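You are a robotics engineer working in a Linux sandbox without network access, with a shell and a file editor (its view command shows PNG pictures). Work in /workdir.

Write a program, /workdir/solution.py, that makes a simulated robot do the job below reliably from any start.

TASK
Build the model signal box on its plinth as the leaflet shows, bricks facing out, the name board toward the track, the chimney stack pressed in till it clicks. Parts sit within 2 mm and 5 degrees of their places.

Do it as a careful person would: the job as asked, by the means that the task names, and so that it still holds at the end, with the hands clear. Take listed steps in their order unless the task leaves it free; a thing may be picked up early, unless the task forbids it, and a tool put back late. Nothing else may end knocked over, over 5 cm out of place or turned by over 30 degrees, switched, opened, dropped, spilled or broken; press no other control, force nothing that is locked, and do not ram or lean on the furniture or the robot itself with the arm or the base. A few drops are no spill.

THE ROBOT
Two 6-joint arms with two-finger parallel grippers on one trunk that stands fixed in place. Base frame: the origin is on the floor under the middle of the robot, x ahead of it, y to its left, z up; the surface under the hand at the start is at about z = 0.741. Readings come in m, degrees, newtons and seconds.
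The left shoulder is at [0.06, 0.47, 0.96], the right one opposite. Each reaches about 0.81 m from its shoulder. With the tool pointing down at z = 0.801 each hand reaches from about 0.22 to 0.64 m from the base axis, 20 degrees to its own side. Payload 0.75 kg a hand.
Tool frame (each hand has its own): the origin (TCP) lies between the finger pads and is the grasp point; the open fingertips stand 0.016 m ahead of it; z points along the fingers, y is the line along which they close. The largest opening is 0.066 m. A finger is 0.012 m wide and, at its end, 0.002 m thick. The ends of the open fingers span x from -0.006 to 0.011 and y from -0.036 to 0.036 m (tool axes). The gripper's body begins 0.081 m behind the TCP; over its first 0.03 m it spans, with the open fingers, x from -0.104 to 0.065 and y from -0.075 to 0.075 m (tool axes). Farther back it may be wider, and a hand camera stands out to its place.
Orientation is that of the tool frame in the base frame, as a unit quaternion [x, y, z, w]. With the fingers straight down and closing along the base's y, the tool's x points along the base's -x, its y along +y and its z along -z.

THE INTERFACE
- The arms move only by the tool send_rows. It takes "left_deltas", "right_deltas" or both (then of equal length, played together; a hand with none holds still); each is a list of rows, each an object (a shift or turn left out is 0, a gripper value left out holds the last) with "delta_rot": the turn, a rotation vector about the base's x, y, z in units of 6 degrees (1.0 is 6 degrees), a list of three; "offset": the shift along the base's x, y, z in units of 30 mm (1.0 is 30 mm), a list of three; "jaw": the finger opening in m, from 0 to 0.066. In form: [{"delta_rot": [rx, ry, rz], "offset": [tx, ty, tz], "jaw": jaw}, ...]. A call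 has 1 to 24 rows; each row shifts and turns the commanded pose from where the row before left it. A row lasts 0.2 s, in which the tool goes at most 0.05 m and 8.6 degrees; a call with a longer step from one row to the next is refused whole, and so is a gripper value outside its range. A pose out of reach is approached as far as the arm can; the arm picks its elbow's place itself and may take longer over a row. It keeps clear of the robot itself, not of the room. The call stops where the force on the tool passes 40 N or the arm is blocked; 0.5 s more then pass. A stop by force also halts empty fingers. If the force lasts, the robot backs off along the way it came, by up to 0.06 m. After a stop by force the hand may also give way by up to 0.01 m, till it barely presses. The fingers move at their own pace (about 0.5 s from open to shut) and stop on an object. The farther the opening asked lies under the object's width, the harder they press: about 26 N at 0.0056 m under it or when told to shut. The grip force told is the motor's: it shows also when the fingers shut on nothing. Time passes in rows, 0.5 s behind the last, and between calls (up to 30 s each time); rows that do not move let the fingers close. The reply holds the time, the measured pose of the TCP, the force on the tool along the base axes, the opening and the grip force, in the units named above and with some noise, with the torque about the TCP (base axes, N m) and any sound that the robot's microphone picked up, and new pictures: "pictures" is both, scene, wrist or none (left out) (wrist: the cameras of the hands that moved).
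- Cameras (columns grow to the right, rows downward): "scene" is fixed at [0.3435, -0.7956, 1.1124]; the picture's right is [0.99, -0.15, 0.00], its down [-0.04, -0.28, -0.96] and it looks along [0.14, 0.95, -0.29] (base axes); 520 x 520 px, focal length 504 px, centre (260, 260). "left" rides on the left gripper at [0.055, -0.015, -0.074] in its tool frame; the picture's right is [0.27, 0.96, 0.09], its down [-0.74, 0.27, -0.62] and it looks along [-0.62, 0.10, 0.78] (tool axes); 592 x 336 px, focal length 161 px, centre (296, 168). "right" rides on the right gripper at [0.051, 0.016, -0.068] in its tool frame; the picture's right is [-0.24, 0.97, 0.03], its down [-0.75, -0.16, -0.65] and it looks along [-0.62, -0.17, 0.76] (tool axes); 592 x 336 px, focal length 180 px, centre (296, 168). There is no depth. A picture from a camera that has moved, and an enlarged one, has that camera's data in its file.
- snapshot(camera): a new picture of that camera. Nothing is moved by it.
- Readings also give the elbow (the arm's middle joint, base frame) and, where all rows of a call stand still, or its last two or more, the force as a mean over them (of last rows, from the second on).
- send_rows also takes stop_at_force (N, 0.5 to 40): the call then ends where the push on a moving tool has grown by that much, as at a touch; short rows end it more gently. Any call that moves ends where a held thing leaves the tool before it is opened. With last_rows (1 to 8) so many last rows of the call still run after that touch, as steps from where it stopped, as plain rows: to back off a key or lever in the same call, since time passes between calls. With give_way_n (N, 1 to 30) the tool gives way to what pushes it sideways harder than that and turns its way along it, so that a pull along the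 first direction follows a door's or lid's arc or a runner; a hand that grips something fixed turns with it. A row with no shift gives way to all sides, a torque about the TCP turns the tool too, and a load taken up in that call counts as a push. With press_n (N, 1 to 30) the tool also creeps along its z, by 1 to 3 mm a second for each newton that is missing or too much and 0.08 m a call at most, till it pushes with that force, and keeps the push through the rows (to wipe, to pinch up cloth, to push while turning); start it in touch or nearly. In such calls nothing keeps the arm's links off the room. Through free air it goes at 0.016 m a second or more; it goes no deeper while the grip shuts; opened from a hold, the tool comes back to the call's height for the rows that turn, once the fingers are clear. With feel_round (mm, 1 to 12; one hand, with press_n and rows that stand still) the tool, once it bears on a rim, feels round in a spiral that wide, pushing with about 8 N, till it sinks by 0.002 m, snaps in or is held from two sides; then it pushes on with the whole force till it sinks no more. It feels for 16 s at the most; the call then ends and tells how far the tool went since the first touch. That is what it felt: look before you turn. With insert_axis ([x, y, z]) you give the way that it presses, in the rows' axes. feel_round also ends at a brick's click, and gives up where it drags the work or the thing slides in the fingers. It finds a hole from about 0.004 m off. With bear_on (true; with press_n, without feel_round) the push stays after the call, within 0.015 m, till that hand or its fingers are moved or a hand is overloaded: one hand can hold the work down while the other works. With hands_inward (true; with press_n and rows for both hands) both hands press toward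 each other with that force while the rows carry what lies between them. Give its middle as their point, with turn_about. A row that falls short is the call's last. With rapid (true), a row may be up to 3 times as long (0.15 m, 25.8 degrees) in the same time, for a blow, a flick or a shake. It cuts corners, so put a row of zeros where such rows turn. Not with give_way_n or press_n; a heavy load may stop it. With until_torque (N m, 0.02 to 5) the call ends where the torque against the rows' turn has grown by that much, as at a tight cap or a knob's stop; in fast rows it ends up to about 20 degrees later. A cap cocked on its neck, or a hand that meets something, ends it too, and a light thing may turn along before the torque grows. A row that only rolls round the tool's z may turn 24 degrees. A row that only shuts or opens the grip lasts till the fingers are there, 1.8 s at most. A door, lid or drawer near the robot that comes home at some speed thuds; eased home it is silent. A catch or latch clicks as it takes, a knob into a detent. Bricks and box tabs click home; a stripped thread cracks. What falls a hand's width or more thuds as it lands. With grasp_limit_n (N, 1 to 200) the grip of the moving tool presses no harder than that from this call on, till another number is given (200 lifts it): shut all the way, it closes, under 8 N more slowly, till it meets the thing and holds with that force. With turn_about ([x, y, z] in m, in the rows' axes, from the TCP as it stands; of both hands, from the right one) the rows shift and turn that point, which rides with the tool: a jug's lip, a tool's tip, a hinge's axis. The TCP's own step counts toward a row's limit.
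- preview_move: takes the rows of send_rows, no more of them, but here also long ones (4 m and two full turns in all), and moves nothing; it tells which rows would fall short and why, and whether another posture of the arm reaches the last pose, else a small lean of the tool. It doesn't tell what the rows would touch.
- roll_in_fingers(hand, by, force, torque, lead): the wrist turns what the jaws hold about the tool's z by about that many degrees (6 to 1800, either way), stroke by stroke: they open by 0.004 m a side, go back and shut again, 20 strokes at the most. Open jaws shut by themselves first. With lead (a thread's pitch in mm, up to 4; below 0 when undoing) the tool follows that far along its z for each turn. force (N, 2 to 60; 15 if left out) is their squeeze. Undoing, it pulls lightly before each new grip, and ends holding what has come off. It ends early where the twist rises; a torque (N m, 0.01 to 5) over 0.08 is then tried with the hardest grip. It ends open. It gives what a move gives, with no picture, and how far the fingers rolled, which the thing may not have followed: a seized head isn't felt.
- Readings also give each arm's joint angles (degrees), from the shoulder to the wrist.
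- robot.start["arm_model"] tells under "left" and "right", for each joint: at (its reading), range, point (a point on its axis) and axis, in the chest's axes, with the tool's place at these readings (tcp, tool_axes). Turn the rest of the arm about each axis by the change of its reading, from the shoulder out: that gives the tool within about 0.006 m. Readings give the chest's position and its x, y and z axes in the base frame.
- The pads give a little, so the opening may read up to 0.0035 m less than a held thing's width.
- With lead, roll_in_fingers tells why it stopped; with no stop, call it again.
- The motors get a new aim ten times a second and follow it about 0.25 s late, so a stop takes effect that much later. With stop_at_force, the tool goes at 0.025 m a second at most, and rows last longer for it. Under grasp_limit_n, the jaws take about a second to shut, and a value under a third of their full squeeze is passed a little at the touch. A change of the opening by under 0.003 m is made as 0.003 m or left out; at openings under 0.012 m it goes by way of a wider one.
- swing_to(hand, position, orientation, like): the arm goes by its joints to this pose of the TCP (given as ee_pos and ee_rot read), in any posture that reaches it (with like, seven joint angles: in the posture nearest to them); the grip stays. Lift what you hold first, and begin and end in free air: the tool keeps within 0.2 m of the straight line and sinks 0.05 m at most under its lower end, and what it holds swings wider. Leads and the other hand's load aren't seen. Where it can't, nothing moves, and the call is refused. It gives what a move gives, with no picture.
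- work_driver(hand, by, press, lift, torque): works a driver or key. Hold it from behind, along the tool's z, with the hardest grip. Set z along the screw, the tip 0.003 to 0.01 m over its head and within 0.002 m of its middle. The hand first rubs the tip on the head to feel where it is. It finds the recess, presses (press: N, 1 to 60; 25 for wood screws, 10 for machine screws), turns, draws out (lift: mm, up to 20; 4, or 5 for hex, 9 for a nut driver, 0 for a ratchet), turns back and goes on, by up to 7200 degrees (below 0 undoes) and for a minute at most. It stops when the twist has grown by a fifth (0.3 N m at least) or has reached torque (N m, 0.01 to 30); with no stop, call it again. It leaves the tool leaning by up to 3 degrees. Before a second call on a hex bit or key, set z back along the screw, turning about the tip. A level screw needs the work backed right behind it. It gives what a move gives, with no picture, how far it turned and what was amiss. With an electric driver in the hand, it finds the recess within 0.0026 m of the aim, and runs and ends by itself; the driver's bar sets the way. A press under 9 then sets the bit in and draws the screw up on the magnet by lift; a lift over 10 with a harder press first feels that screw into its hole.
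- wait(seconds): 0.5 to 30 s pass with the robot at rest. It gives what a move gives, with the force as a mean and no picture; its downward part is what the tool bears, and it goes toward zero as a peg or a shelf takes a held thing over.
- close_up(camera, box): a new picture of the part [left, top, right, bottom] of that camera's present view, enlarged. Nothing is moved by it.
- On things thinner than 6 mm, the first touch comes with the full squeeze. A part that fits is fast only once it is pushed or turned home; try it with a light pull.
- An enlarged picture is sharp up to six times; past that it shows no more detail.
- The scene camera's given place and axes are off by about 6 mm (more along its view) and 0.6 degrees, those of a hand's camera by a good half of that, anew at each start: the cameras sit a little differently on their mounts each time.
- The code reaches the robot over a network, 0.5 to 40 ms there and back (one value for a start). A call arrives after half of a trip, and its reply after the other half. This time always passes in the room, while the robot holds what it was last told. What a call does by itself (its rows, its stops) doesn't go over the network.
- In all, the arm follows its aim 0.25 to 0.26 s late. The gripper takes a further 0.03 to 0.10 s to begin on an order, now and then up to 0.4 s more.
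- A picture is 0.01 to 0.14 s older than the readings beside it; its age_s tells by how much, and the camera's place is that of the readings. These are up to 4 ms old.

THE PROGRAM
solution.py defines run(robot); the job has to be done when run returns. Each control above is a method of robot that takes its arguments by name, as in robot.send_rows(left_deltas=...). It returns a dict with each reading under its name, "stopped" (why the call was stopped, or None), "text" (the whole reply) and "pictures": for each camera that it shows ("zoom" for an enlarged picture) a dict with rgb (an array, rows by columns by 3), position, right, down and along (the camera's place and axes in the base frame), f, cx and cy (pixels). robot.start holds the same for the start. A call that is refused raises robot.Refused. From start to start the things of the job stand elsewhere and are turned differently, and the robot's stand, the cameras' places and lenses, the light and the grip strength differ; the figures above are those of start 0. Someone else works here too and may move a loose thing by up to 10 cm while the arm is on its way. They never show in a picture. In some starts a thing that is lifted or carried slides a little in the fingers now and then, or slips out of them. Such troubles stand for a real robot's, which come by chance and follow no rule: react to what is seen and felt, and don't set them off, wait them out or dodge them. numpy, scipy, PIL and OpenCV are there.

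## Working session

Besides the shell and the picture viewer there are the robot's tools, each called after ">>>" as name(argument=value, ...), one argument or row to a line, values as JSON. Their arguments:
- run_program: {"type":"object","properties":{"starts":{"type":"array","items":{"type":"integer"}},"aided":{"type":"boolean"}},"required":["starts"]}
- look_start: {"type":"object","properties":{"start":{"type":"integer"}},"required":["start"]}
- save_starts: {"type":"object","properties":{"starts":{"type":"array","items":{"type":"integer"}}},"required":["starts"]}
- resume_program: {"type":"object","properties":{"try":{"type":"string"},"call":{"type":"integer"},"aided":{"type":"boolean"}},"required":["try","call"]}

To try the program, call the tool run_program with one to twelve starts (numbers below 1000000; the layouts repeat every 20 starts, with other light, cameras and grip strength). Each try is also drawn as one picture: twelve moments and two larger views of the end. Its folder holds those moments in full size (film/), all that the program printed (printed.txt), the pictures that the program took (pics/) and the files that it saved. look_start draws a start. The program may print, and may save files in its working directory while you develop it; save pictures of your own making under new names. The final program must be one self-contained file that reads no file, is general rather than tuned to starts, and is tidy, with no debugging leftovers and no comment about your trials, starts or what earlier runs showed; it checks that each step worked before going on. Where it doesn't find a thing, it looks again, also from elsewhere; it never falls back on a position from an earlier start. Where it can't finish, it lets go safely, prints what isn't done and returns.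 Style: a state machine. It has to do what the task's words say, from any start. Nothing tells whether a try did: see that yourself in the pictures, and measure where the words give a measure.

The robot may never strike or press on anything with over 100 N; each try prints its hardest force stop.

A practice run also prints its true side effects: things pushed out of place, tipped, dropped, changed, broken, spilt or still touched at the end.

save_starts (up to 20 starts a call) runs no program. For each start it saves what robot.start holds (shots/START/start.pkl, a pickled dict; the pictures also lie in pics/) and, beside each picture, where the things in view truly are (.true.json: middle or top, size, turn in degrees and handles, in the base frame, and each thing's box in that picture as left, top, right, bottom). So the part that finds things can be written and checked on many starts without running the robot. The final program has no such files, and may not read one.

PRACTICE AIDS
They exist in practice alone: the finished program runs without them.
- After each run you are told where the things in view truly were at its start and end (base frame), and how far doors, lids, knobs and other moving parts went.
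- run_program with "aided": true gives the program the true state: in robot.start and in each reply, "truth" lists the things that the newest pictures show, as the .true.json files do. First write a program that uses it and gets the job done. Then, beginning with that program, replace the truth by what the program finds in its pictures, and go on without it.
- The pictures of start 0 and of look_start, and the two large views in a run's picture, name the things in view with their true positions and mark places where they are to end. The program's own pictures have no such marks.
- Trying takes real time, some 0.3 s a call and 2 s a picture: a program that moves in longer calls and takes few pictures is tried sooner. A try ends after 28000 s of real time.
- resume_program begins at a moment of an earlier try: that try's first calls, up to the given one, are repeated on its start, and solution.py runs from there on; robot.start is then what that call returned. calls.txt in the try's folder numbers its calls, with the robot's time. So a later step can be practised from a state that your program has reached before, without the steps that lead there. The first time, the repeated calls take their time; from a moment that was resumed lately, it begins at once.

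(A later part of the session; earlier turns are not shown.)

```bash
cd /workdir && cat src/00_head.py src/10_geometry.py src/20_kit.py
```

```text
"""Builds the model signal box on its plinth.

Both arms are first calibrated against the plinth with their own cameras. Then a state machine
takes the parts in the leaflet's order: it finds one, plans a grasp, picks it up, measures how it
lies in the fingers, feeds it into its seat and checks in pictures that it sits there.

Lengths are in millimetres. A pose is a 4 x 4 matrix, in the base frame unless said otherwise.
"""

import copy
import dataclasses
import enum
import functools
import itertools

import cv2
import numpy as np
from numpy.linalg import inv
from scipy.spatial import ConvexHull
from scipy.spatial.distance import cdist
from scipy.spatial.transform import Rotation


# ---------------------------------------------------------------------------------------------
# Rigid motions
# ---------------------------------------------------------------------------------------------

X, Y, Z = np.eye(3)
STILL = np.eye(4)


def unit(v):
    v = np.asarray(v, float)
    return v / np.maximum(np.linalg.norm(v, axis=-1, keepdims=True), 1e-12)


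def rot(vector):
    return cv2.Rodrigues(np.asarray(vector, float))[0]


def rotvec(R):
    return Rotation.from_matrix(R).as_rotvec()


def pose(R=np.eye(3), p=(0, 0, 0)):
    T = np.eye(4)
    T[:3, :3], T[:3, 3] = R, p
    return T


def shift(p):
    return pose(p=p)


def turn(axis, degrees):
    return pose(rot(np.asarray(axis) * np.radians(degrees)))


def apply(T, points):
    if T.ndim > 2:
        return points @ T[..., :3, :3].swapaxes(-1, -2) + T[..., None, :3, 3]
    return np.asarray(points, float) @ T[:3, :3].T + T[:3, 3]


def twist(T):
    """A small motion as shift and rotation vector."""
    return np.r_[T[:3, 3], rotvec(T[:3, :3])]


def untwist(v):
    return pose(rot(v[3:]), v[:3])


def angle(A, B):
    """The turn between two poses, in degrees."""
    return np.degrees(np.arccos(np.clip((np.sum(A[:3, :3] * B[:3, :3]) - 1) / 2, -1, 1)))


def apart(A, B):
    return np.linalg.norm(A[:3, 3] - B[:3, 3])


def about(point, R):
    return pose(R[:3, :3], point - R[:3, :3] @ point)


def facing(point, direction):
    """A pose at the point with its z along the direction."""
    return pose(Rotation.align_vectors(direction, Z)[0].as_matrix(), point)


def between(A, B, steps):
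    """Evenly spaced poses that lead from one pose to another."""
    swing = rotvec(B[:3, :3] @ A[:3, :3].T)
    return [pose(rot(swing * t) @ A[:3, :3], A[:3, 3] + t * (B[:3, 3] - A[:3, 3]))
            for t in np.arange(1, steps + 1) / steps]


# ---------------------------------------------------------------------------------------------
# Shapes made of convex solids
# ---------------------------------------------------------------------------------------------

class Solid:
    """The hull of some corners. Trim shows in pictures, but neither hides nor hits anything."""

    def __init__(self, corners, material, trim=False):
        self.corners = np.array(corners, float)
        self.material = MATERIALS.index(material)
        planes = ConvexHull(self.corners).equations
        self.planes = planes[np.unique(planes.round(5) + 0.0, axis=0, return_index=True)[1]]
        self.on = np.abs(self.planes[:, :3] @ self.corners.T + self.planes[:, 3:]) < 1e-4
        self.paint = np.ptp(self.corners, axis=0).min() < 0.35
        self.trim = trim or self.paint

    def edges(self):
        for i, j in itertools.combinations(range(len(self.planes)), 2):
            shared = self.corners[self.on[i] & self.on[j]]
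            if len(shared) == 2:
                yield shared[0], shared[1], self.planes[i, :3], self.planes[j, :3]


def box(xs, ys, zs, material, trim=False):
    """A block; a single number stands for a span from minus to plus that much."""
    spans = [(-s, s) if np.isscalar(s) else s for s in (xs, ys, zs)]
    return Solid(list(itertools.product(*spans)), material, trim)


def drum(radius, zs, material, at=(0, 0), trim=False):
    ring = np.arange(16) * np.pi / 8
    return Solid([(at[0] + radius * np.cos(a), at[1] + radius * np.sin(a), z)
                  for a in ring for z in zs], material, trim)


def holed(xs, ys, zs, holes, material):
    """A slab with rectangular holes (xs, ys), cut into blocks."""
    cuts = sorted({*xs, *(x for hole in holes for x in hole[0])})
    blocks = []
    for strip in zip(cuts, cuts[1:]):
        stops = sorted([*ys, *(y for hx, hy in holes if hx[0] < np.mean(strip) < hx[1] for y in hy)])
        blocks += [box(strip, span, zs, material) for span in zip(stops[::2], stops[1::2])]
    return blocks


class Shape:
    """A union of solids, with the edges and surface points that can show in a picture."""

    def __init__(self, solids, spacing):
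        self.solids = solids
        runs = [run for solid in solids for edge in solid.edges() for run in self._runs(solid, *edge)]
        self.ends, self.inward, self.normals, self.sides = (np.array(c) for c in zip(*runs))
        surface = [np.concatenate(c) for c in zip(*(self._surface(s, spacing) for s in solids))]
        mixed = np.argsort(np.arange(len(surface[0])) * 0.618034 % 1)
        self.points, self.facing, self.materials = (c[mixed] for c in surface)
        bulk = [s for s in solids if not s.trim]
        self.hulls = [s.planes for s in bulk]
        self.lumps = [s.corners for s in bulk]
        corners = np.concatenate(self.lumps)
        self.corners = corners[ConvexHull(corners).vertices]
        self.low, self.high = corners.min(0), corners.max(0)
        self.middle = (self.low + self.high) / 2
        self.radius = np.linalg.norm(self.high - self.low) / 2

    def scaled(self, factor):
        other = copy.copy(self)
        for name in ('ends', 'points', 'corners', 'low', 'high', 'middle', 'radius'):
            setattr(other, name, getattr(self, name) * factor)
        other.hulls = [planes * [1, 1, 1, factor] for planes in self.hulls]
        other.lumps = [corners * factor for corners in self.lumps]
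        return other

    def _material_at(self, points, paint):
        found = np.full(len(points), -1)
        low, high = points.min(0), points.max(0)
        for s in self.solids:
            if (paint or not s.paint) and (s.corners.min(0) < high).all() and (s.corners.max(0) > low).all():
                found[(points @ s.planes[:, :3].T + s.planes[:, 3]).max(1) < 0] = s.material
        return found

    def _runs(self, solid, a, b, n1, n2):
        """The stretches of a solid's edge that are edges of the union too. Each comes with the
        direction, normal and material of the face on either side."""
        length = np.linalg.norm(b - a)
        if length < 0.6:
            return
        count = int(min(length * 2, 200)) + 1
        p = a + np.outer((np.arange(count) + 0.5) / count, b - a)
        d1, d2 = unit(n1 * (n1 @ n2) - n2), unit(n2 * (n1 @ n2) - n1)
        if solid.paint:
            if abs(n2[np.ptp(solid.corners, axis=0).argmin()]) > 0.9:
                n1, d1 = n2, d2
            probes = [p + 0.1 * d1 + 0.1 * n1, p - 0.1 * d1 - 0.4 * n1]
        else:
            probes = [p + 0.1 * (u * d + v * n) for d, n in ((d1, n1), (d2, n2))
                      for u, v in ((1, 1), (-1, 1), (-1, -1))]
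        kinds = zip(*(self._material_at(q, False) for q in probes))
        own, done = solid.material, 0
        for kind, group in itertools.groupby(kinds):
            ends = a + np.outer(np.array([done, done := done + len(list(group))]) / count, b - a)
            if solid.paint:
                if kind[0] < 0 <= kind[1]:
                    yield ends, (d1, -d1), (n1, n1), (own, kind[1])
            elif kind[0] < 0 and kind[3] < 0:
                yield ends, (d1, d2), (n1, n2), (own, own)
            elif kind[0] < 0 or kind[3] < 0:
                d, n, above, beyond = (d1, n1, *kind[1:3]) if kind[0] < 0 else (d2, n2, *kind[4:])
                if above >= 0:
                    yield ends, (d, n), (n, d), (own, above)
                elif beyond > own:
                    yield ends, (d, -d), (n, n), (own, beyond)

    def _surface(self, solid, spacing):
        points, normals = [], []
        for plane, on in zip(solid.planes, solid.on):
            face = solid.corners[on]
            u = unit(min(face[1:] - face[0], key=np.linalg.norm))
            axes = np.array([u, np.cross(plane[:3], u)])
            flat = (face - face[0]) @ axes.T
            count = int(np.prod(np.ptp(flat, axis=0)) / spacing ** 2 + 0.5)
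            spread = (0.5 + np.outer(np.arange(count), [0.7548777, 0.5698403])) % 1
            points.append(face[0] + (flat.min(0) + spread * np.ptp(flat, axis=0)) @ axes)
            normals.append(np.tile(plane[:3], (count, 1)))
        p, n = np.concatenate(points), np.concatenate(normals)
        keep = (p @ solid.planes[:, :3].T + solid.planes[:, 3]).max(1, initial=-1) < 1e-3
        if len(p):
            keep &= self._material_at(p + 0.02 * n, True) < 0
        return p[keep], n[keep], np.full(keep.sum(), solid.material)

    def hides(self, points, eye):
        """Whether the shape lies between each point and the eye."""
        hidden = np.zeros(len(points), bool)
        reach = np.linalg.norm(eye - points, axis=1)
        rays = (eye - points) / reach[:, None]
        to_middle = self.middle - points
        along = np.clip(np.sum(to_middle * rays, 1), 0, reach)
        near = np.flatnonzero(np.linalg.norm(to_middle - along[:, None] * rays, axis=1) < self.radius)
        if len(near):
            p, r, far = points[near].T, rays[near].T, reach[near]
            for planes in self.hulls:
                rate = planes[:, :3] @ r + 1e-12
                t = -(planes[:, :3] @ p + planes[:, 3:] + 0.03) / rate
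                enter = np.where(rate < 0, t, 0).max(0)
                leave = np.where(rate > 0, t, far).min(0)
                hidden[near[leave > np.maximum(enter, 0) + 0.05]] = True
        return hidden

    def distance(self, points):
        """About how far each point is from the shape; below zero inside it."""
        return np.min([(planes[:, :3] @ points.T + planes[:, 3:]).max(0) for planes in self.hulls], 0)


class Body:
    """A shape at a pose."""

    def __init__(self, shape, T):
        self.shape, self.T = shape, T

    @property
    def middle(self):
        return apply(self.T, self.shape.middle)

    def moved(self, motion):
        return Body(self.shape, motion @ self.T)

    def surroundings(self, margin):
        """The corners of a box round the body."""
        return apply(self.T, list(itertools.product(*zip(self.shape.low - margin, self.shape.high + margin))))

    def hides(self, points, eye):
        back = inv(self.T)
        return self.shape.hides(apply(back, points), apply(back, eye))

    def distance(self, points):
        return self.shape.distance(apply(inv(self.T), points))


# ---------------------------------------------------------------------------------------------
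# The kit at its full size. Each part has x along the track, y away from it and z up from its foot.
# ---------------------------------------------------------------------------------------------

BOX_X, BOX_Y, GROUND = -22, 13, 14     # middle of the building and top of the plinth
PIT = ((32.2, 78.8), (4.7, 21.3))
STOVE_SOCKET, DESK_SOCKET = ((-38.8, -25.2), (2.2, 15.8)), ((3.7, 24.3), (3.2, 15.8))
LEVER_SOCKET = ((-29.3, 17.3), (-15.8, -3.2))
CHIMNEY_SOCKET = ((-38.25, -25.75), (3.75, 16.25))

# Redness, blueness and brightness of each material against the board's wood, then their spreads.
TONES = {
    'wood': (0, 0, 0, .03, .05, .17), 'table': (-.1, .21, -.08, .03, .04, .17),
    'rack': (.08, .03, -.5, .05, .06, .25), 'ballast': (-.1, .21, -.3, .04, .05, .2),
    'stone': (-.09, .17, -.05, .04, .05, .3), 'concrete': (-.09, .16, .08, .03, .04, .2),
    'grass': (-.4, -.2, -.46, .07, .08, .2), 'sleeper': (-.02, .17, -.65, .06, .05, .25),
    'steel': (-.1, .2, 0, .05, .06, .35), 'brick': (.2, .12, -.3, .16, .08, .33),
    'plaster': (-.17, .33, .5, .04, .06, .3), 'green': (-.48, -.02, -.65, .15, .12, .28),
    'deck': (.1, -.12, -.3, .05, .09, .25), 'iron': (-.14, .3, -.95, .06, .08, .25),
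    'cream': (-.09, .12, .2, .04, .06, .3), 'sign': (.35, .28, -.5, .25, .1, .4),
    'slate': (-.2, .36, -.62, .04, .05, .22), 'ridge': (.25, .13, -.39, .12, .08, .2),
    'lead': (-.18, .35, -.15, .05, .06, .25), 'tread': (.13, -.02, -.5, .1, .08, .38),
    'walnut': (.13, .09, -.55, .08, .07, .25), 'drawer': (.15, -.04, -.25, .07, .08, .28),
    'paper': (-.13, .23, .35, .04, .04, .15), 'pot': (.33, .03, -.35, .12, .12, .3),
    'stack': (.37, .18, -.35, .22, .09, .28), 'yellow': (.05, -.7, -.2, .1, .5, .35),
    'red': (.7, .25, -.55, .4, .25, .3), 'blue': (-.45, .8, -.5, .25, .35, .3),
    'shade': (-.08, .1, -1, .12, .1, .35), 'finger': (-.14, .3, -.85, .06, .08, .4),
}
MATERIALS = list(TONES)
# Each material has two looks: lit from above, and darker and warmer on a side or in shadow.
LOOK_TONES = np.array([np.add(tone[:3], side) for tone in TONES.values() for side in (0, (.05, -.11, -.55))])
LOOK_SPREADS = np.array([np.multiply(tone[3:], side) for tone in TONES.values() for side in (1, 1.3)])


def mirrored(span):
    return (-span[1], -span[0]), span


def board_solids():
    solids = [box(320, (-102, 188), (-11, 0), 'wood')]
    for x, y, half in ((-195, -32, 15), (-275, -32, 15), (-235, 48, 40), (-235, 118, 40)):
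        solids += [box((x - half, x + half), np.add(y, rail), (0, 9), 'rack') for rail in mirrored((2, 8))]
    return solids


def plinth_solids():
    solids = [box(95, 57, (0, 8), 'stone'), *holed((-95, 95), (-57, 57), (8, GROUND), [PIT], 'ballast'),
              box(95, (42, 57), (GROUND, GROUND + 0.2), 'grass'),
              box((-63, 19), (-3, 29), (GROUND, GROUND + 0.1), 'concrete')]
    pier = (((41, 44.8), (12, 15.85)), ((41, 44.8), (20.15, 24)), ((44.8, 53), (15.85, 24)),
            ((49.15, 53), (12, 15.85)))
    solids += [box(np.add(BOX_X, x), np.add(BOX_Y, y), (GROUND, 62), 'brick')
               for xs, ys in pier for x in mirrored(xs) for y in mirrored(ys)]
    solids += [box((x - 1.55, x + 1.6), (-53, -23), (GROUND, 14.6), 'sleeper', True)
               for x in -93 + 8.25 * np.arange(23)]
    return solids + [box(95, (y - 0.6, y + 0.6), (14.6, 16.3), 'steel', True) for y in (-46.75, -29.25)]


def window(x, z, half):
    panes = [box(np.add(x, xs), (-2.1, -2), np.add(z, zs), 'iron')
             for xs in mirrored((0.5, half - 1.2)) for zs in mirrored((0.5, half + 1))]
    stones = [box((x - half - 1.5, x + half + 1.5), (-2.7, -1.7), zs, 'stone', True)
              for zs in ((z - half - 4.5, z - half - 2.4), (z + half + 2, z + half + 5.4))]
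    return [box((x - half, x + half), (-2, -1.7), (z - half - 2.4, z + half + 2), 'cream'),
            *panes, *stones]


def wall_solids(half, *fittings):
    return [box(half, 1.7, (0, 47.7), 'brick'), box(half - 4, (1.7, 1.8), (0, 47.7), 'plaster'), *fittings]


def floor_solids():
    sockets = [STOVE_SOCKET, DESK_SOCKET, LEVER_SOCKET]
    return [box(40.5, 15.5, (0, 6), 'shade'), box(53, 24, (6, 10), 'green'),
            *holed((-48.7, 48.7), (-19.7, 19.7), (10, 16), sockets, 'deck'),
            *(box(*socket, (10, 10.1), 'iron') for socket in sockets)]


def cabin_solids():
    solids = []
    for zs, material in (((0, 18), 'cream'), ((18, 20), 'green'), ((43, 50), 'cream')):
        solids += holed((-52, 52), (-23, 23), zs, [((-49, 49), (-20, 20))], material)
    for ys in mirrored((20, 23.02)):
        solids += [box((x - 1.4, x + 1.4), ys, (0, 49.8), 'green') for x in (-30, -10, 10, 30)]
    for xs in mirrored((49, 52.02)):
        solids += [box(xs, ys, (0, 49.8), 'green') for ys in (1.5, *mirrored((20, 23.02)))]
    return solids + [box(32, (-24, -23), (6, 16), 'sign', True), box((52, 52.4), 8, (2, 42), 'green', True)]


def roof_solids():
    slopes = [(x, y, 10) for x in (-57, 57) for y in (-28, 28)] + [(-32, 0, 26), (32, 0, 26)]
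    return [box(48, 19, (0, 6), 'shade'), box(57, 28, (6, 10), 'green'), Solid(slopes, 'slate'),
            box(33, 1.5, (25.2, 27.8), 'ridge'),
            *holed((-41.5, -22.5), (0.5, 19.5), (12, 33), [CHIMNEY_SOCKET], 'lead')]


def stair_solids():
    outline = ((-23, 6), (23, 6), (23, 10), (-13, 58), (-23, 58))
    solids = [box(23, 8, (0, 6), 'stone'), box((-23, -12), 6.5, (56.5, 58), 'tread')]
    solids += [Solid([(x, y, z) for x, z in outline for y in ys], 'green') for ys in mirrored((6.5, 8))]
    flight = ((22, 6), (22.9, 10), (-12.2, 56.8), (-17, 56.8))
    return solids + [Solid([(x, y, z) for x, z in flight for y in (-6.5, 6.5)], 'tread')]


def lever_solids():
    solids = [box(23, 6, (0, 17), 'iron')]
    colours = 'yellow red red blue iron blue red yellow'.split()
    for x, colour in zip(np.linspace(-19, 19, 8), colours):
        solids += [box((x - 1, x + 1), 1.2, (17, 30), colour),
                   box((x - 0.7, x + 0.7), 0.7, (30, 35), 'steel')]
    return solids


def desk_solids():
    drawers = [box(8, ys, (z, z + 4.2), 'drawer') for ys in mirrored((6, 6.2)) for z in (9, 14, 19)]
    return [box(10, 6, (0, 25), 'walnut'), box(6, 4, (25, 25.3), 'paper'), *drawers]


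def stove_solids():
    return [box(6.5, 6.5, (0, 7), 'iron'), drum(6.25, (7, 25), 'iron'), drum(2, (25, 40), 'iron')]


def chimney_solids():
    shaft = [(x * h, y * h, z) for x in (-1, 1) for y in (-1, 1) for h, z in ((5, 0), (6, 1), (6, 22.5))]
    return [Solid(shaft, 'stack'), box(7, 7, (22.5, 25), 'stone'), drum(2.6, (25, 33), 'pot')]


@dataclasses.dataclass(frozen=True)
class Part:
    """How a part looks, where it goes and how it can be handled."""

    solids: list
    parent: str          # what it is seated in
    seat: np.ndarray     # its pose there
    depth: float         # how far it slides in
    foot: tuple          # half the length and width of what slides in
    grips: tuple         # closing axis, width and places at which it can be pinched
    rests: tuple         # the directions of the sides on which it can lie, but for its foot
    folds: int = 1       # it looks the same after this fraction of a turn
    early: float = 3     # how far short of its seat it may be let go
    inset: tuple = (2.2, 2.2)    # how far inside the seat's corner its lowest corner first dips in
    tilt: tuple = (8, 8)         # the slopes of its foot at that moment, in degrees
    skew: float = 0              # and by how many degrees its far end is turned away from that corner's side
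    corners: tuple = ((1, 1), (1, -1), (-1, 1), (-1, -1))
    slant: float = 0             # how far it keeps off along x for each millimetre above its seat


def wall(half, x, y, yaw, *fittings):
    grips = [(Y, 3.4, [(a * half, 0, z) for a in (0, -0.25, 0.25) for z in (37, 42)])]
    if 2 * half < 50:
        grips.append((X, 2 * half, [(0, 0, 42)]))
    return Part(wall_solids(half, *fittings), 'plinth', shift((BOX_X + x, BOX_Y + y, GROUND)) @ turn(Z, yaw), 48,
                (half, 1.7), tuple(grips), (Y, -Y), early=18, inset=(1.3, 1.3), tilt=(90 / half, 9), skew=16 / half)


PARTS = {
    'flue wall': wall(44.3, 0, 18, 180, box((26, 42), (-6, -1.7), (12, 47.7), 'brick')),
    'two-window wall': wall(44.3, 0, -18, 0, *window(-20, 25.5, 8), *window(20, 25.5, 8)),
    'one-window wall': wall(15.3, 47, 0, 90, *window(0, 29.5, 6)),
    'door wall': wall(15.3, -47, 0, -90, box(8, (-2, -1.7), (0, 36), 'green'),
                      box(10, (-2.7, -1.7), (36, 40), 'stone', True)),
    'floor': Part(floor_solids(), 'plinth', shift((BOX_X, BOX_Y, 56)), 6, (40.5, 15.5),
                  ((Y, 48, [(0, 0, 8), (-15, 0, 8), (15, 0, 8)]),), (Z,), tilt=(1.8, 4)),
    'stairs': Part(stair_solids(), 'plinth', shift((55.5, 13, 8)), 6, (23, 8),
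                   ((Y, 16, [(-11, 0, 32), (-14, 0, 44), (-2, 0, 22)]),), (Y, -Y, -X),
                   inset=(1.8, 2), tilt=(4, 7), corners=((1, 1), (1, -1)), slant=0.3),
    'desk': Part(desk_solids(), 'floor', shift((14, 9.5, 10)), 6, (10, 6),
                 ((Y, 12, [(0, 0, 17)]), (X, 20, [(0, 0, 17)])), (Y, X, Z), folds=2, tilt=(5, 8)),
    'stove': Part(stove_solids(), 'floor', shift((-32, 9, 10)), 6, (6.5, 6.5),
                  ((Y, 12.5, [(0, 0, 18)]), (X, 12.5, [(0, 0, 18)])), (Y,), folds=4),
    'lever frame': Part(lever_solids(), 'floor', shift((-6, -9.5, 10)), 6, (23, 6),
                        ((Y, 12, [(0, 0, 13), (-6, 0, 13), (8, 0, 13)]), (X, 46, [(0, 0, 13)])), (Y, -Y),
                        tilt=(2.5, 8)),
    'cabin': Part(cabin_solids(), 'floor', shift((0, 0, 10)), 6, (49, 20),
                  ((Y, 46, [(0, 0, 43), (-20, 0, 43), (20, 0, 43)]),
                   (X, 3, [(-50.5, 0, 44), (50.5, 0, 44)])),
                  (Y, -Y, Z), inset=(-2.2, -1.8), tilt=(1.5, 3.5), corners=((1, 1), (-1, 1))),
    'roof': Part(roof_solids(), 'cabin', shift((0, 0, 44)), 6, (48, 19),
                 ((Y, 56, [(0, 0, 8), (-15, 0, 8), (15, 0, 8)]),), (Z + Y / 2, Z - Y / 2),
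                 inset=(1.5, 1.5), tilt=(1.5, 3.5)),
    'chimney': Part(chimney_solids(), 'roof', shift((-32, 10, 25)), 8, (6, 6),
                    ((Y, 12, [(0, 0, 17)]), (X, 12, [(0, 0, 17)])), (Y,), folds=4, inset=(1.8, 1.8), early=4),
}
GROUNDS = {'table': ([box(420, (-170, 240), (-12, -11), 'table')], 12),
           'board': (board_solids(), 8), 'plinth': (plinth_solids(), 3)}


@functools.cache
def full_size(name):
    return Shape(PARTS[name].solids, 1.2) if name in PARTS else Shape(*GROUNDS[name])
```

```bash
cd /workdir && cat src/30_vision.py
```

```text
# ---------------------------------------------------------------------------------------------
# Matching shapes with pictures
# ---------------------------------------------------------------------------------------------

def sample(image, pixels):
    """The image's values at an array of pixel positions; zero outside it."""
    flat = np.asarray(pixels, np.float32).reshape(len(pixels), -1, 2)
    return cv2.remap(image, flat, None, cv2.INTER_LINEAR).reshape(pixels.shape[:-1] + image.shape[2:])


class View:
    """A picture, its camera's pose and lens, and the pieces of the robot that stand in its way."""

    def __init__(self, camera, rgb, f, centre, T, blockers=()):
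        self.camera, self.rgb, self.f, self.centre, self.T = camera, rgb, f, centre, T
        self.blockers = list(blockers)
        self.size = np.array(rgb.shape[1::-1])
        self.cast = np.zeros(3, np.float32)
        self.free = np.ones(rgb.shape[:2], np.float32)
        self._cache = {}

    def _cached(self, key, make):
        if key not in self._cache:
            self._cache[key] = make()
        return self._cache[key]

    @property
    def eye(self):
        return self.T[:3, 3]

    @property
    def smooth(self):
        return self._cached('smooth', lambda: cv2.GaussianBlur(self.rgb.astype(np.float32), (0, 0), 0.7))

    @property
    def tones(self):
        """Redness, blueness and brightness, on a log scale."""
        mix = np.array([[1, -1, 0], [0, -1, 1], [1 / 3, 1 / 3, 1 / 3]])
        return self._cached('tones', lambda: cv2.transform(np.log(self.smooth + 10), mix))

    def move(self, motion):
        self.T, self.blockers = motion @ self.T, [body.moved(motion) for body in self.blockers]
        return self

    def moved(self, motion):
        return copy.copy(self).move(motion)

    def project(self, points):
        q = apply(inv(self.T), points)
        return q[..., :2] / np.maximum(q[..., 2:], 0.01) * self.f + self.centre

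    def pixels_per_mm(self, point):
        return self.f / max((point - self.eye) @ self.T[:3, 2], 1)

    def frames(self, points, border=3):
        pixels = self.project(points)
        return ((pixels > border) & (pixels < self.size - 1 - border)).all(-1)

    def sees(self, points, bodies):
        seen = np.ones(len(points), bool)
        for body in bodies:
            seen[seen] = ~body.hides(points[seen], self.eye)
        return seen

    def reduced(self, factor):
        """The same view with pixels about that many times as large."""
        factor = 2 ** (max(round(2 * np.log2(factor)), 0) / 2)

        def make():
            rgb, free = (cv2.resize(image, None, fx=1 / factor, fy=1 / factor, interpolation=cv2.INTER_AREA)
                         for image in (self.rgb, self.free))
            small = View(self.camera, rgb, self.f / factor, (self.centre + 0.5) / factor - 0.5, self.T)
            small.cast, small.free = self.cast, free
            return small

        small = self._cached(factor, make)
        small.T, small.blockers = self.T, self.blockers
        return small

    def mask(self, bodies):
        """Leaves the pixels that these bodies and the blockers cover out of all searches."""
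        self.free = np.ones_like(self.free)
        for body in (*self.blockers, *bodies):
            for corners in body.shape.lumps:
                points = apply(body.T, corners)
                if ((points - self.eye) @ self.T[:3, 2]).min() > 0:
                    outline = np.clip(self.project(points), -3e4, 3e4).round().astype(np.int32)
                    cv2.fillConvexPoly(self.free, cv2.convexHull(outline), 0)
        self.free = cv2.erode(self.free, np.ones((5, 5)))
        self._cache.clear()

    def balance(self, bodies):
        """Finds the picture's exposure and colour cast from the bodies that it is known to show."""
        differences = []
        for body in bodies:
            points, looks, _ = facets(self, body, bodies, 6000, True)
            if len(points):
                pixels = self.project(points)
                differences += list((sample(self.tones, pixels) - LOOK_TONES[looks])[sample(self.free, pixels) > 0.9])
        if len(differences) < 10:
            differences = self.tones[self.free > 0][::20] - LOOK_TONES[0]
        self.cast = np.median(differences, 0).astype(np.float32)
        self._cache.clear()

    def _likeness(self, look):
        def make():
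            spread = LOOK_SPREADS[look]
            mix = np.c_[np.diag(1 / spread), -(LOOK_TONES[look] + self.cast) / spread]
            distance = cv2.transform(np.square(cv2.transform(self.tones, mix)), np.ones((1, 3)))
            return np.float32(1 / spread.prod()) / np.square(np.square(1 + distance / 6))

        return self._cached(('likeness', look), make)

    def evidence(self, look):
        """From 1 where a pixel has that look to -1 where it has that of the board or the table."""
        def make():
            own = self._likeness(look)
            ground = sum(self._likeness(k) for k in range(4) if k // 2 != look // 2)
            return (own - ground - 20) / (own + ground + 40) * self.free

        return self._cached(('evidence', look), make)

    @property
    def grain(self):
        """The strength of the edges, as a vector at twice the angle of their normal."""
        def make():
            image = np.log(self.smooth + 25)
            gx, gy = cv2.Sobel(image, -1, 1, 0), cv2.Sobel(image, -1, 0, 1)
            xx, xy, yy = (cv2.transform(m, np.ones((1, 3))) for m in (gx * gx, gx * gy, gy * gy))
            return np.dstack([xx - yy, 2 * xy]) * (self.free / (xx + yy + 0.5))[..., None]

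        return self._cached('grain', make)


def facets(view, body, bodies, most, framed):
    """Points of the body's surface that face the camera, with their looks and apparent areas."""
    shape = body.shape
    points, normals = apply(body.T, shape.points[:most]), shape.facing[:most] @ body.T[:3, :3].T
    slant = np.sum(normals * unit(view.eye - points), 1)
    keep = (slant > 0.15) & (view.frames(points) if framed else True)
    keep[keep] = view.sees(points[keep], bodies)
    looks = 2 * shape.materials[:most] + (normals[:, 2] < 0.5)
    return points[keep], looks[keep], slant[keep]


class Outline:
    """Pieces of a body's edges, each some pixels long, that a view can see past the given bodies."""

    def __init__(self, view, body, bodies, length, framed=True):
        shape = body.shape
        ends = apply(body.T, shape.ends)
        span = np.linalg.norm(np.diff(view.project(ends), axis=1)[:, 0], axis=1)
        count = np.where(span > 2.5, np.clip(np.round(span / length), 1, 150), 0).astype(int)
        k = np.repeat(np.arange(len(count)), count)
        steps = (ends[k, 1] - ends[k, 0]) / count[k, None]
        points = ends[k, 0] + steps * (np.arange(len(k)) - (np.cumsum(count) - count)[k] + 0.5)[:, None]
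        normals = shape.normals[k] @ body.T[:3, :3].T
        facing = np.einsum('nkj,nj->nk', normals, view.eye - points) > 0
        bend = np.sum(normals[:, 0] * normals[:, 1], 1)
        rounded = (bend > 0.9) & (bend < 0.999) & facing.all(1)
        keep = facing.any(1) & ~rounded & (view.frames(points, 4) if framed else True)
        keep[keep] = view.sees(points[keep], bodies)
        self.points, self.runs = points[keep], k[keep]
        self.pixels = view.project(self.points)
        self.along = (view.project(self.points + 0.01 * steps[keep]) - self.pixels) * 100
        self.across = unit(self.along) @ np.array([[0, 1], [-1, 0]])
        crease = facing[keep].all(1) & (shape.sides[self.runs, 0] == shape.sides[self.runs, 1])
        self.weights = np.minimum(np.linalg.norm(self.along, axis=1) / length, 1) * np.where(crease, 0.5, 1)

    def steps_nearby(self, view, reach):
        """The steps in colour across each piece: how far off they lie and how clear they are."""
        across, along = np.arange(-reach - 2, reach + 3), np.linspace(-0.4, 0.4, 5)
        grid = (self.pixels[:, None, None] + self.along[:, None, None] * along[:, None, None]
                + self.across[:, None, None] * across[:, None])
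        profile = sample(view.smooth, np.clip(grid, 0, view.size - 1)).mean(1)
        slope = np.linalg.norm((profile[:, 2:] - profile[:, :-2]) / (profile.mean(1, keepdims=True) + 25), axis=2)
        before, at, after = slope[:, :-2], slope[:, 1:-1], slope[:, 2:]
        peak = (at >= before) & (at > after) & (at > 0.04)
        fraction = np.where(peak, 0.5 * (before - after) / np.minimum(before - 2 * at + after, -1e-6), 0)
        return across[2:-2] + fraction, np.where(peak, at / (at + 0.15), 0)


def sweep(views, bodies, motions, step, others=()):
    """How well the bodies match the views, in colours and edges, after each of these motions."""
    total, weight = np.zeros(len(motions)), np.full(len(motions), 0.3)
    for whole, body in itertools.product(views, bodies):
        scale = whole.pixels_per_mm(body.middle)
        inside = np.flatnonzero(whole.frames(apply(motions, body.middle[None])[:, 0], -0.5 * body.shape.radius * scale))
        if not len(inside):
            continue
        view = whole.reduced(step * scale / 2)
        lens = np.array([[view.f, 0, view.centre[0]], [0, view.f, view.centre[1]], [0, 0, 1]]) @ inv(view.T)[:3]
        lenses = np.ascontiguousarray((lens @ motions[inside]).transpose(1, 2, 0), np.float32)

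        def read(image, points):
            u, v, w = np.c_[points, np.ones(len(points))].astype(np.float32) @ lenses
            w = np.maximum(w, 1)
            return cv2.remap(image, u / w, v / w, cv2.INTER_LINEAR)

        points, looks, areas = facets(view, body, (*bodies, *others), 400, False)
        length = max(3.0, body.shape.radius * view.pixels_per_mm(body.middle) / 6)
        outline = Outline(view, body, (*bodies, *others), length, False)
        if len(points) < 10 or len(outline.points) < 5:
            continue
        colour = sum(areas[looks == k] @ read(view.evidence(k), points[looks == k]) for k in set(looks))
        nx, ny = outline.across.T
        wanted = np.c_[nx * nx - ny * ny, 2 * nx * ny] * (outline.weights / outline.weights.sum())[:, None]
        edges = np.einsum('nmk,nk->m', read(view.grain, outline.points), wanted.astype(np.float32))
        total[inside] += 0.5 * colour / areas.sum() + edges
        weight[inside] += read(view.free, points[::4]).mean(0)
    return total / weight


def grid(anchor, reach, step, turns=(0,), lifts=(0,)):
    """Motions that shift things over a disc in the anchor's x and y, turn them about its z and
    lift them along it."""
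    marks = np.arange(-(reach // step), reach // step + 1) * step
    spots = [(x, y, z) for x in marks for y in marks for z in lifts if np.hypot(x, y) <= reach + step / 2]
    local = np.tile([turn(Z, degrees) for degrees in turns], (len(spots), 1, 1))
    local[:, :3, 3] = np.repeat(spots, len(turns), 0)
    return anchor @ local @ inv(anchor)


def scan(views, bodies, starts, motions, step, others=()):
    """For each motion to start with, the best one to follow it: scores and whole motions, the best first."""
    found = []
    for start in starts:
        scores = sweep(views, [body.moved(start) for body in bodies], motions, step, others)
        found.append((scores.max(), motions[scores.argmax()] @ start))
    return sorted(found, key=lambda item: -item[0])


class Freedom:
    """A small motion that some bodies and views may have made together. It is known to about
    `spread`: three shifts along the anchor's axes and three turns about them, in degrees."""

    def __init__(self, members, anchor, spread):
        self.members, self.anchor = members, anchor
        self.spread = np.r_[spread[:3], np.radians(spread[3:])]


def unsteady(views, factor=1):
    """The freedoms that stand for how well the cameras' poses are known."""
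    return [Freedom([view], view.T, factor * np.repeat((0.3, 0.03) if view.camera == 'scene' else (0.6, 0.15), 3))
            for view in views]


class Fit:
    """The motions that lay some bodies' edges on those in the views. The first freedom is the main
    one and begins with `start`."""

    def __init__(self, views, bodies, others, freedoms, reaches=(8, 6, 4, 3, 2), start=STILL):
        self.freedoms, self.x = freedoms, np.zeros((len(freedoms), 6))
        self.x[0] = twist(inv(freedoms[0].anchor) @ start @ freedoms[0].anchor)
        prior = np.diag(1 / np.concatenate([freedom.spread for freedom in freedoms]) ** 2)
        self.information, self.tallies = prior, {}
        for reach in reaches:
            moved = {thing: thing.moved(self.motion_of(thing)) for thing in (*views, *bodies)}
            rows = {(view, body): row for view in views for body in bodies
                    if (row := self._rows(view, body, moved, [*map(moved.get, bodies), *others], reach))}
            if not rows:
                break
            slopes, offsets, clarity, weights = (np.concatenate(c) for c in zip(*rows.values()))
            change, each = np.zeros(self.x.size), np.arange(len(slopes))
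            for width in np.geomspace(reach / 2, max(reach / 5, 0.6), 6):
                votes = clarity / (1 + ((offsets - (slopes @ change)[:, None]) / width) ** 2 / 2) ** 2
                best = votes.argmax(1)
                trust = votes[each, best] * weights / width ** 2
                self.information = slopes.T * trust @ slopes + prior
                pull = slopes.T @ (trust * offsets[each, best]) - prior @ self.x.ravel()
                change = np.linalg.solve(self.information, pull)
            self.x = np.array([twist(untwist(step) @ untwist(x)) for step, x in zip(change.reshape(-1, 6), self.x)])
            firsts = np.cumsum([0, *(len(row[0]) for row in rows.values())])[:-1]
            self.tallies = dict(zip(rows, np.add.reduceat(np.c_[weights * (votes[each, best] > 0.1), weights], firsts)))

    def _rows(self, view, body, moved, hiding, reach):
        camera = moved[view]
        outline = Outline(camera, moved[body], (*camera.blockers, *hiding), 12)
        if not len(outline.points):
            return None
        q = apply(inv(camera.T), outline.points)
        pull = np.c_[outline.across, -np.sum(outline.across * q[:, :2], 1) / q[:, 2]] * (camera.f / q[:, 2:])
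        slopes = np.zeros((len(q), len(self.freedoms), 6))
        for k, freedom in enumerate(self.freedoms):
            if sign := (body in freedom.members) - (view in freedom.members):
                local = sign * pull @ camera.T[:3, :3].T @ freedom.anchor[:3, :3]
                slopes[:, k] = np.c_[local, np.cross(apply(inv(freedom.anchor), outline.points), local)]
        return slopes.reshape(len(q), -1), *outline.steps_nearby(view, reach), outline.weights

    def _motions(self):
        return [freedom.anchor @ untwist(x) @ inv(freedom.anchor) for freedom, x in zip(self.freedoms, self.x)]

    @property
    def motion(self):
        return self._motions()[0]

    def motion_of(self, thing):
        motions = [motion for motion, freedom in zip(self._motions(), self.freedoms) if thing in freedom.members]
        return functools.reduce(np.matmul, motions, STILL)

    def share_of(self, *things):
        """The share of the edges, of these bodies and in these views, that were found."""
        found, sought = sum((tally for pair, tally in self.tallies.items() if set(things) <= set(pair)), np.array([0, 1]))
        return found / sought

    @property
    def share(self):
        return self.share_of()


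def best_fit(starts, *terms):
    """The best of the fits that begin with these motions; a very good one ends the search."""
    best = None
    for start in starts:
        fit = Fit(*terms, start=start)
        if not best or fit.share > best.share + 0.01:
            best = fit
        if best.share > 0.85:
            break
    return best


def nudges(T, size):
    """No motion, then shifts either way along the axes of a pose."""
    return [STILL, *(shift(sign * size * axis) for axis in T[:3, :3].T for sign in (1, -1))]
```

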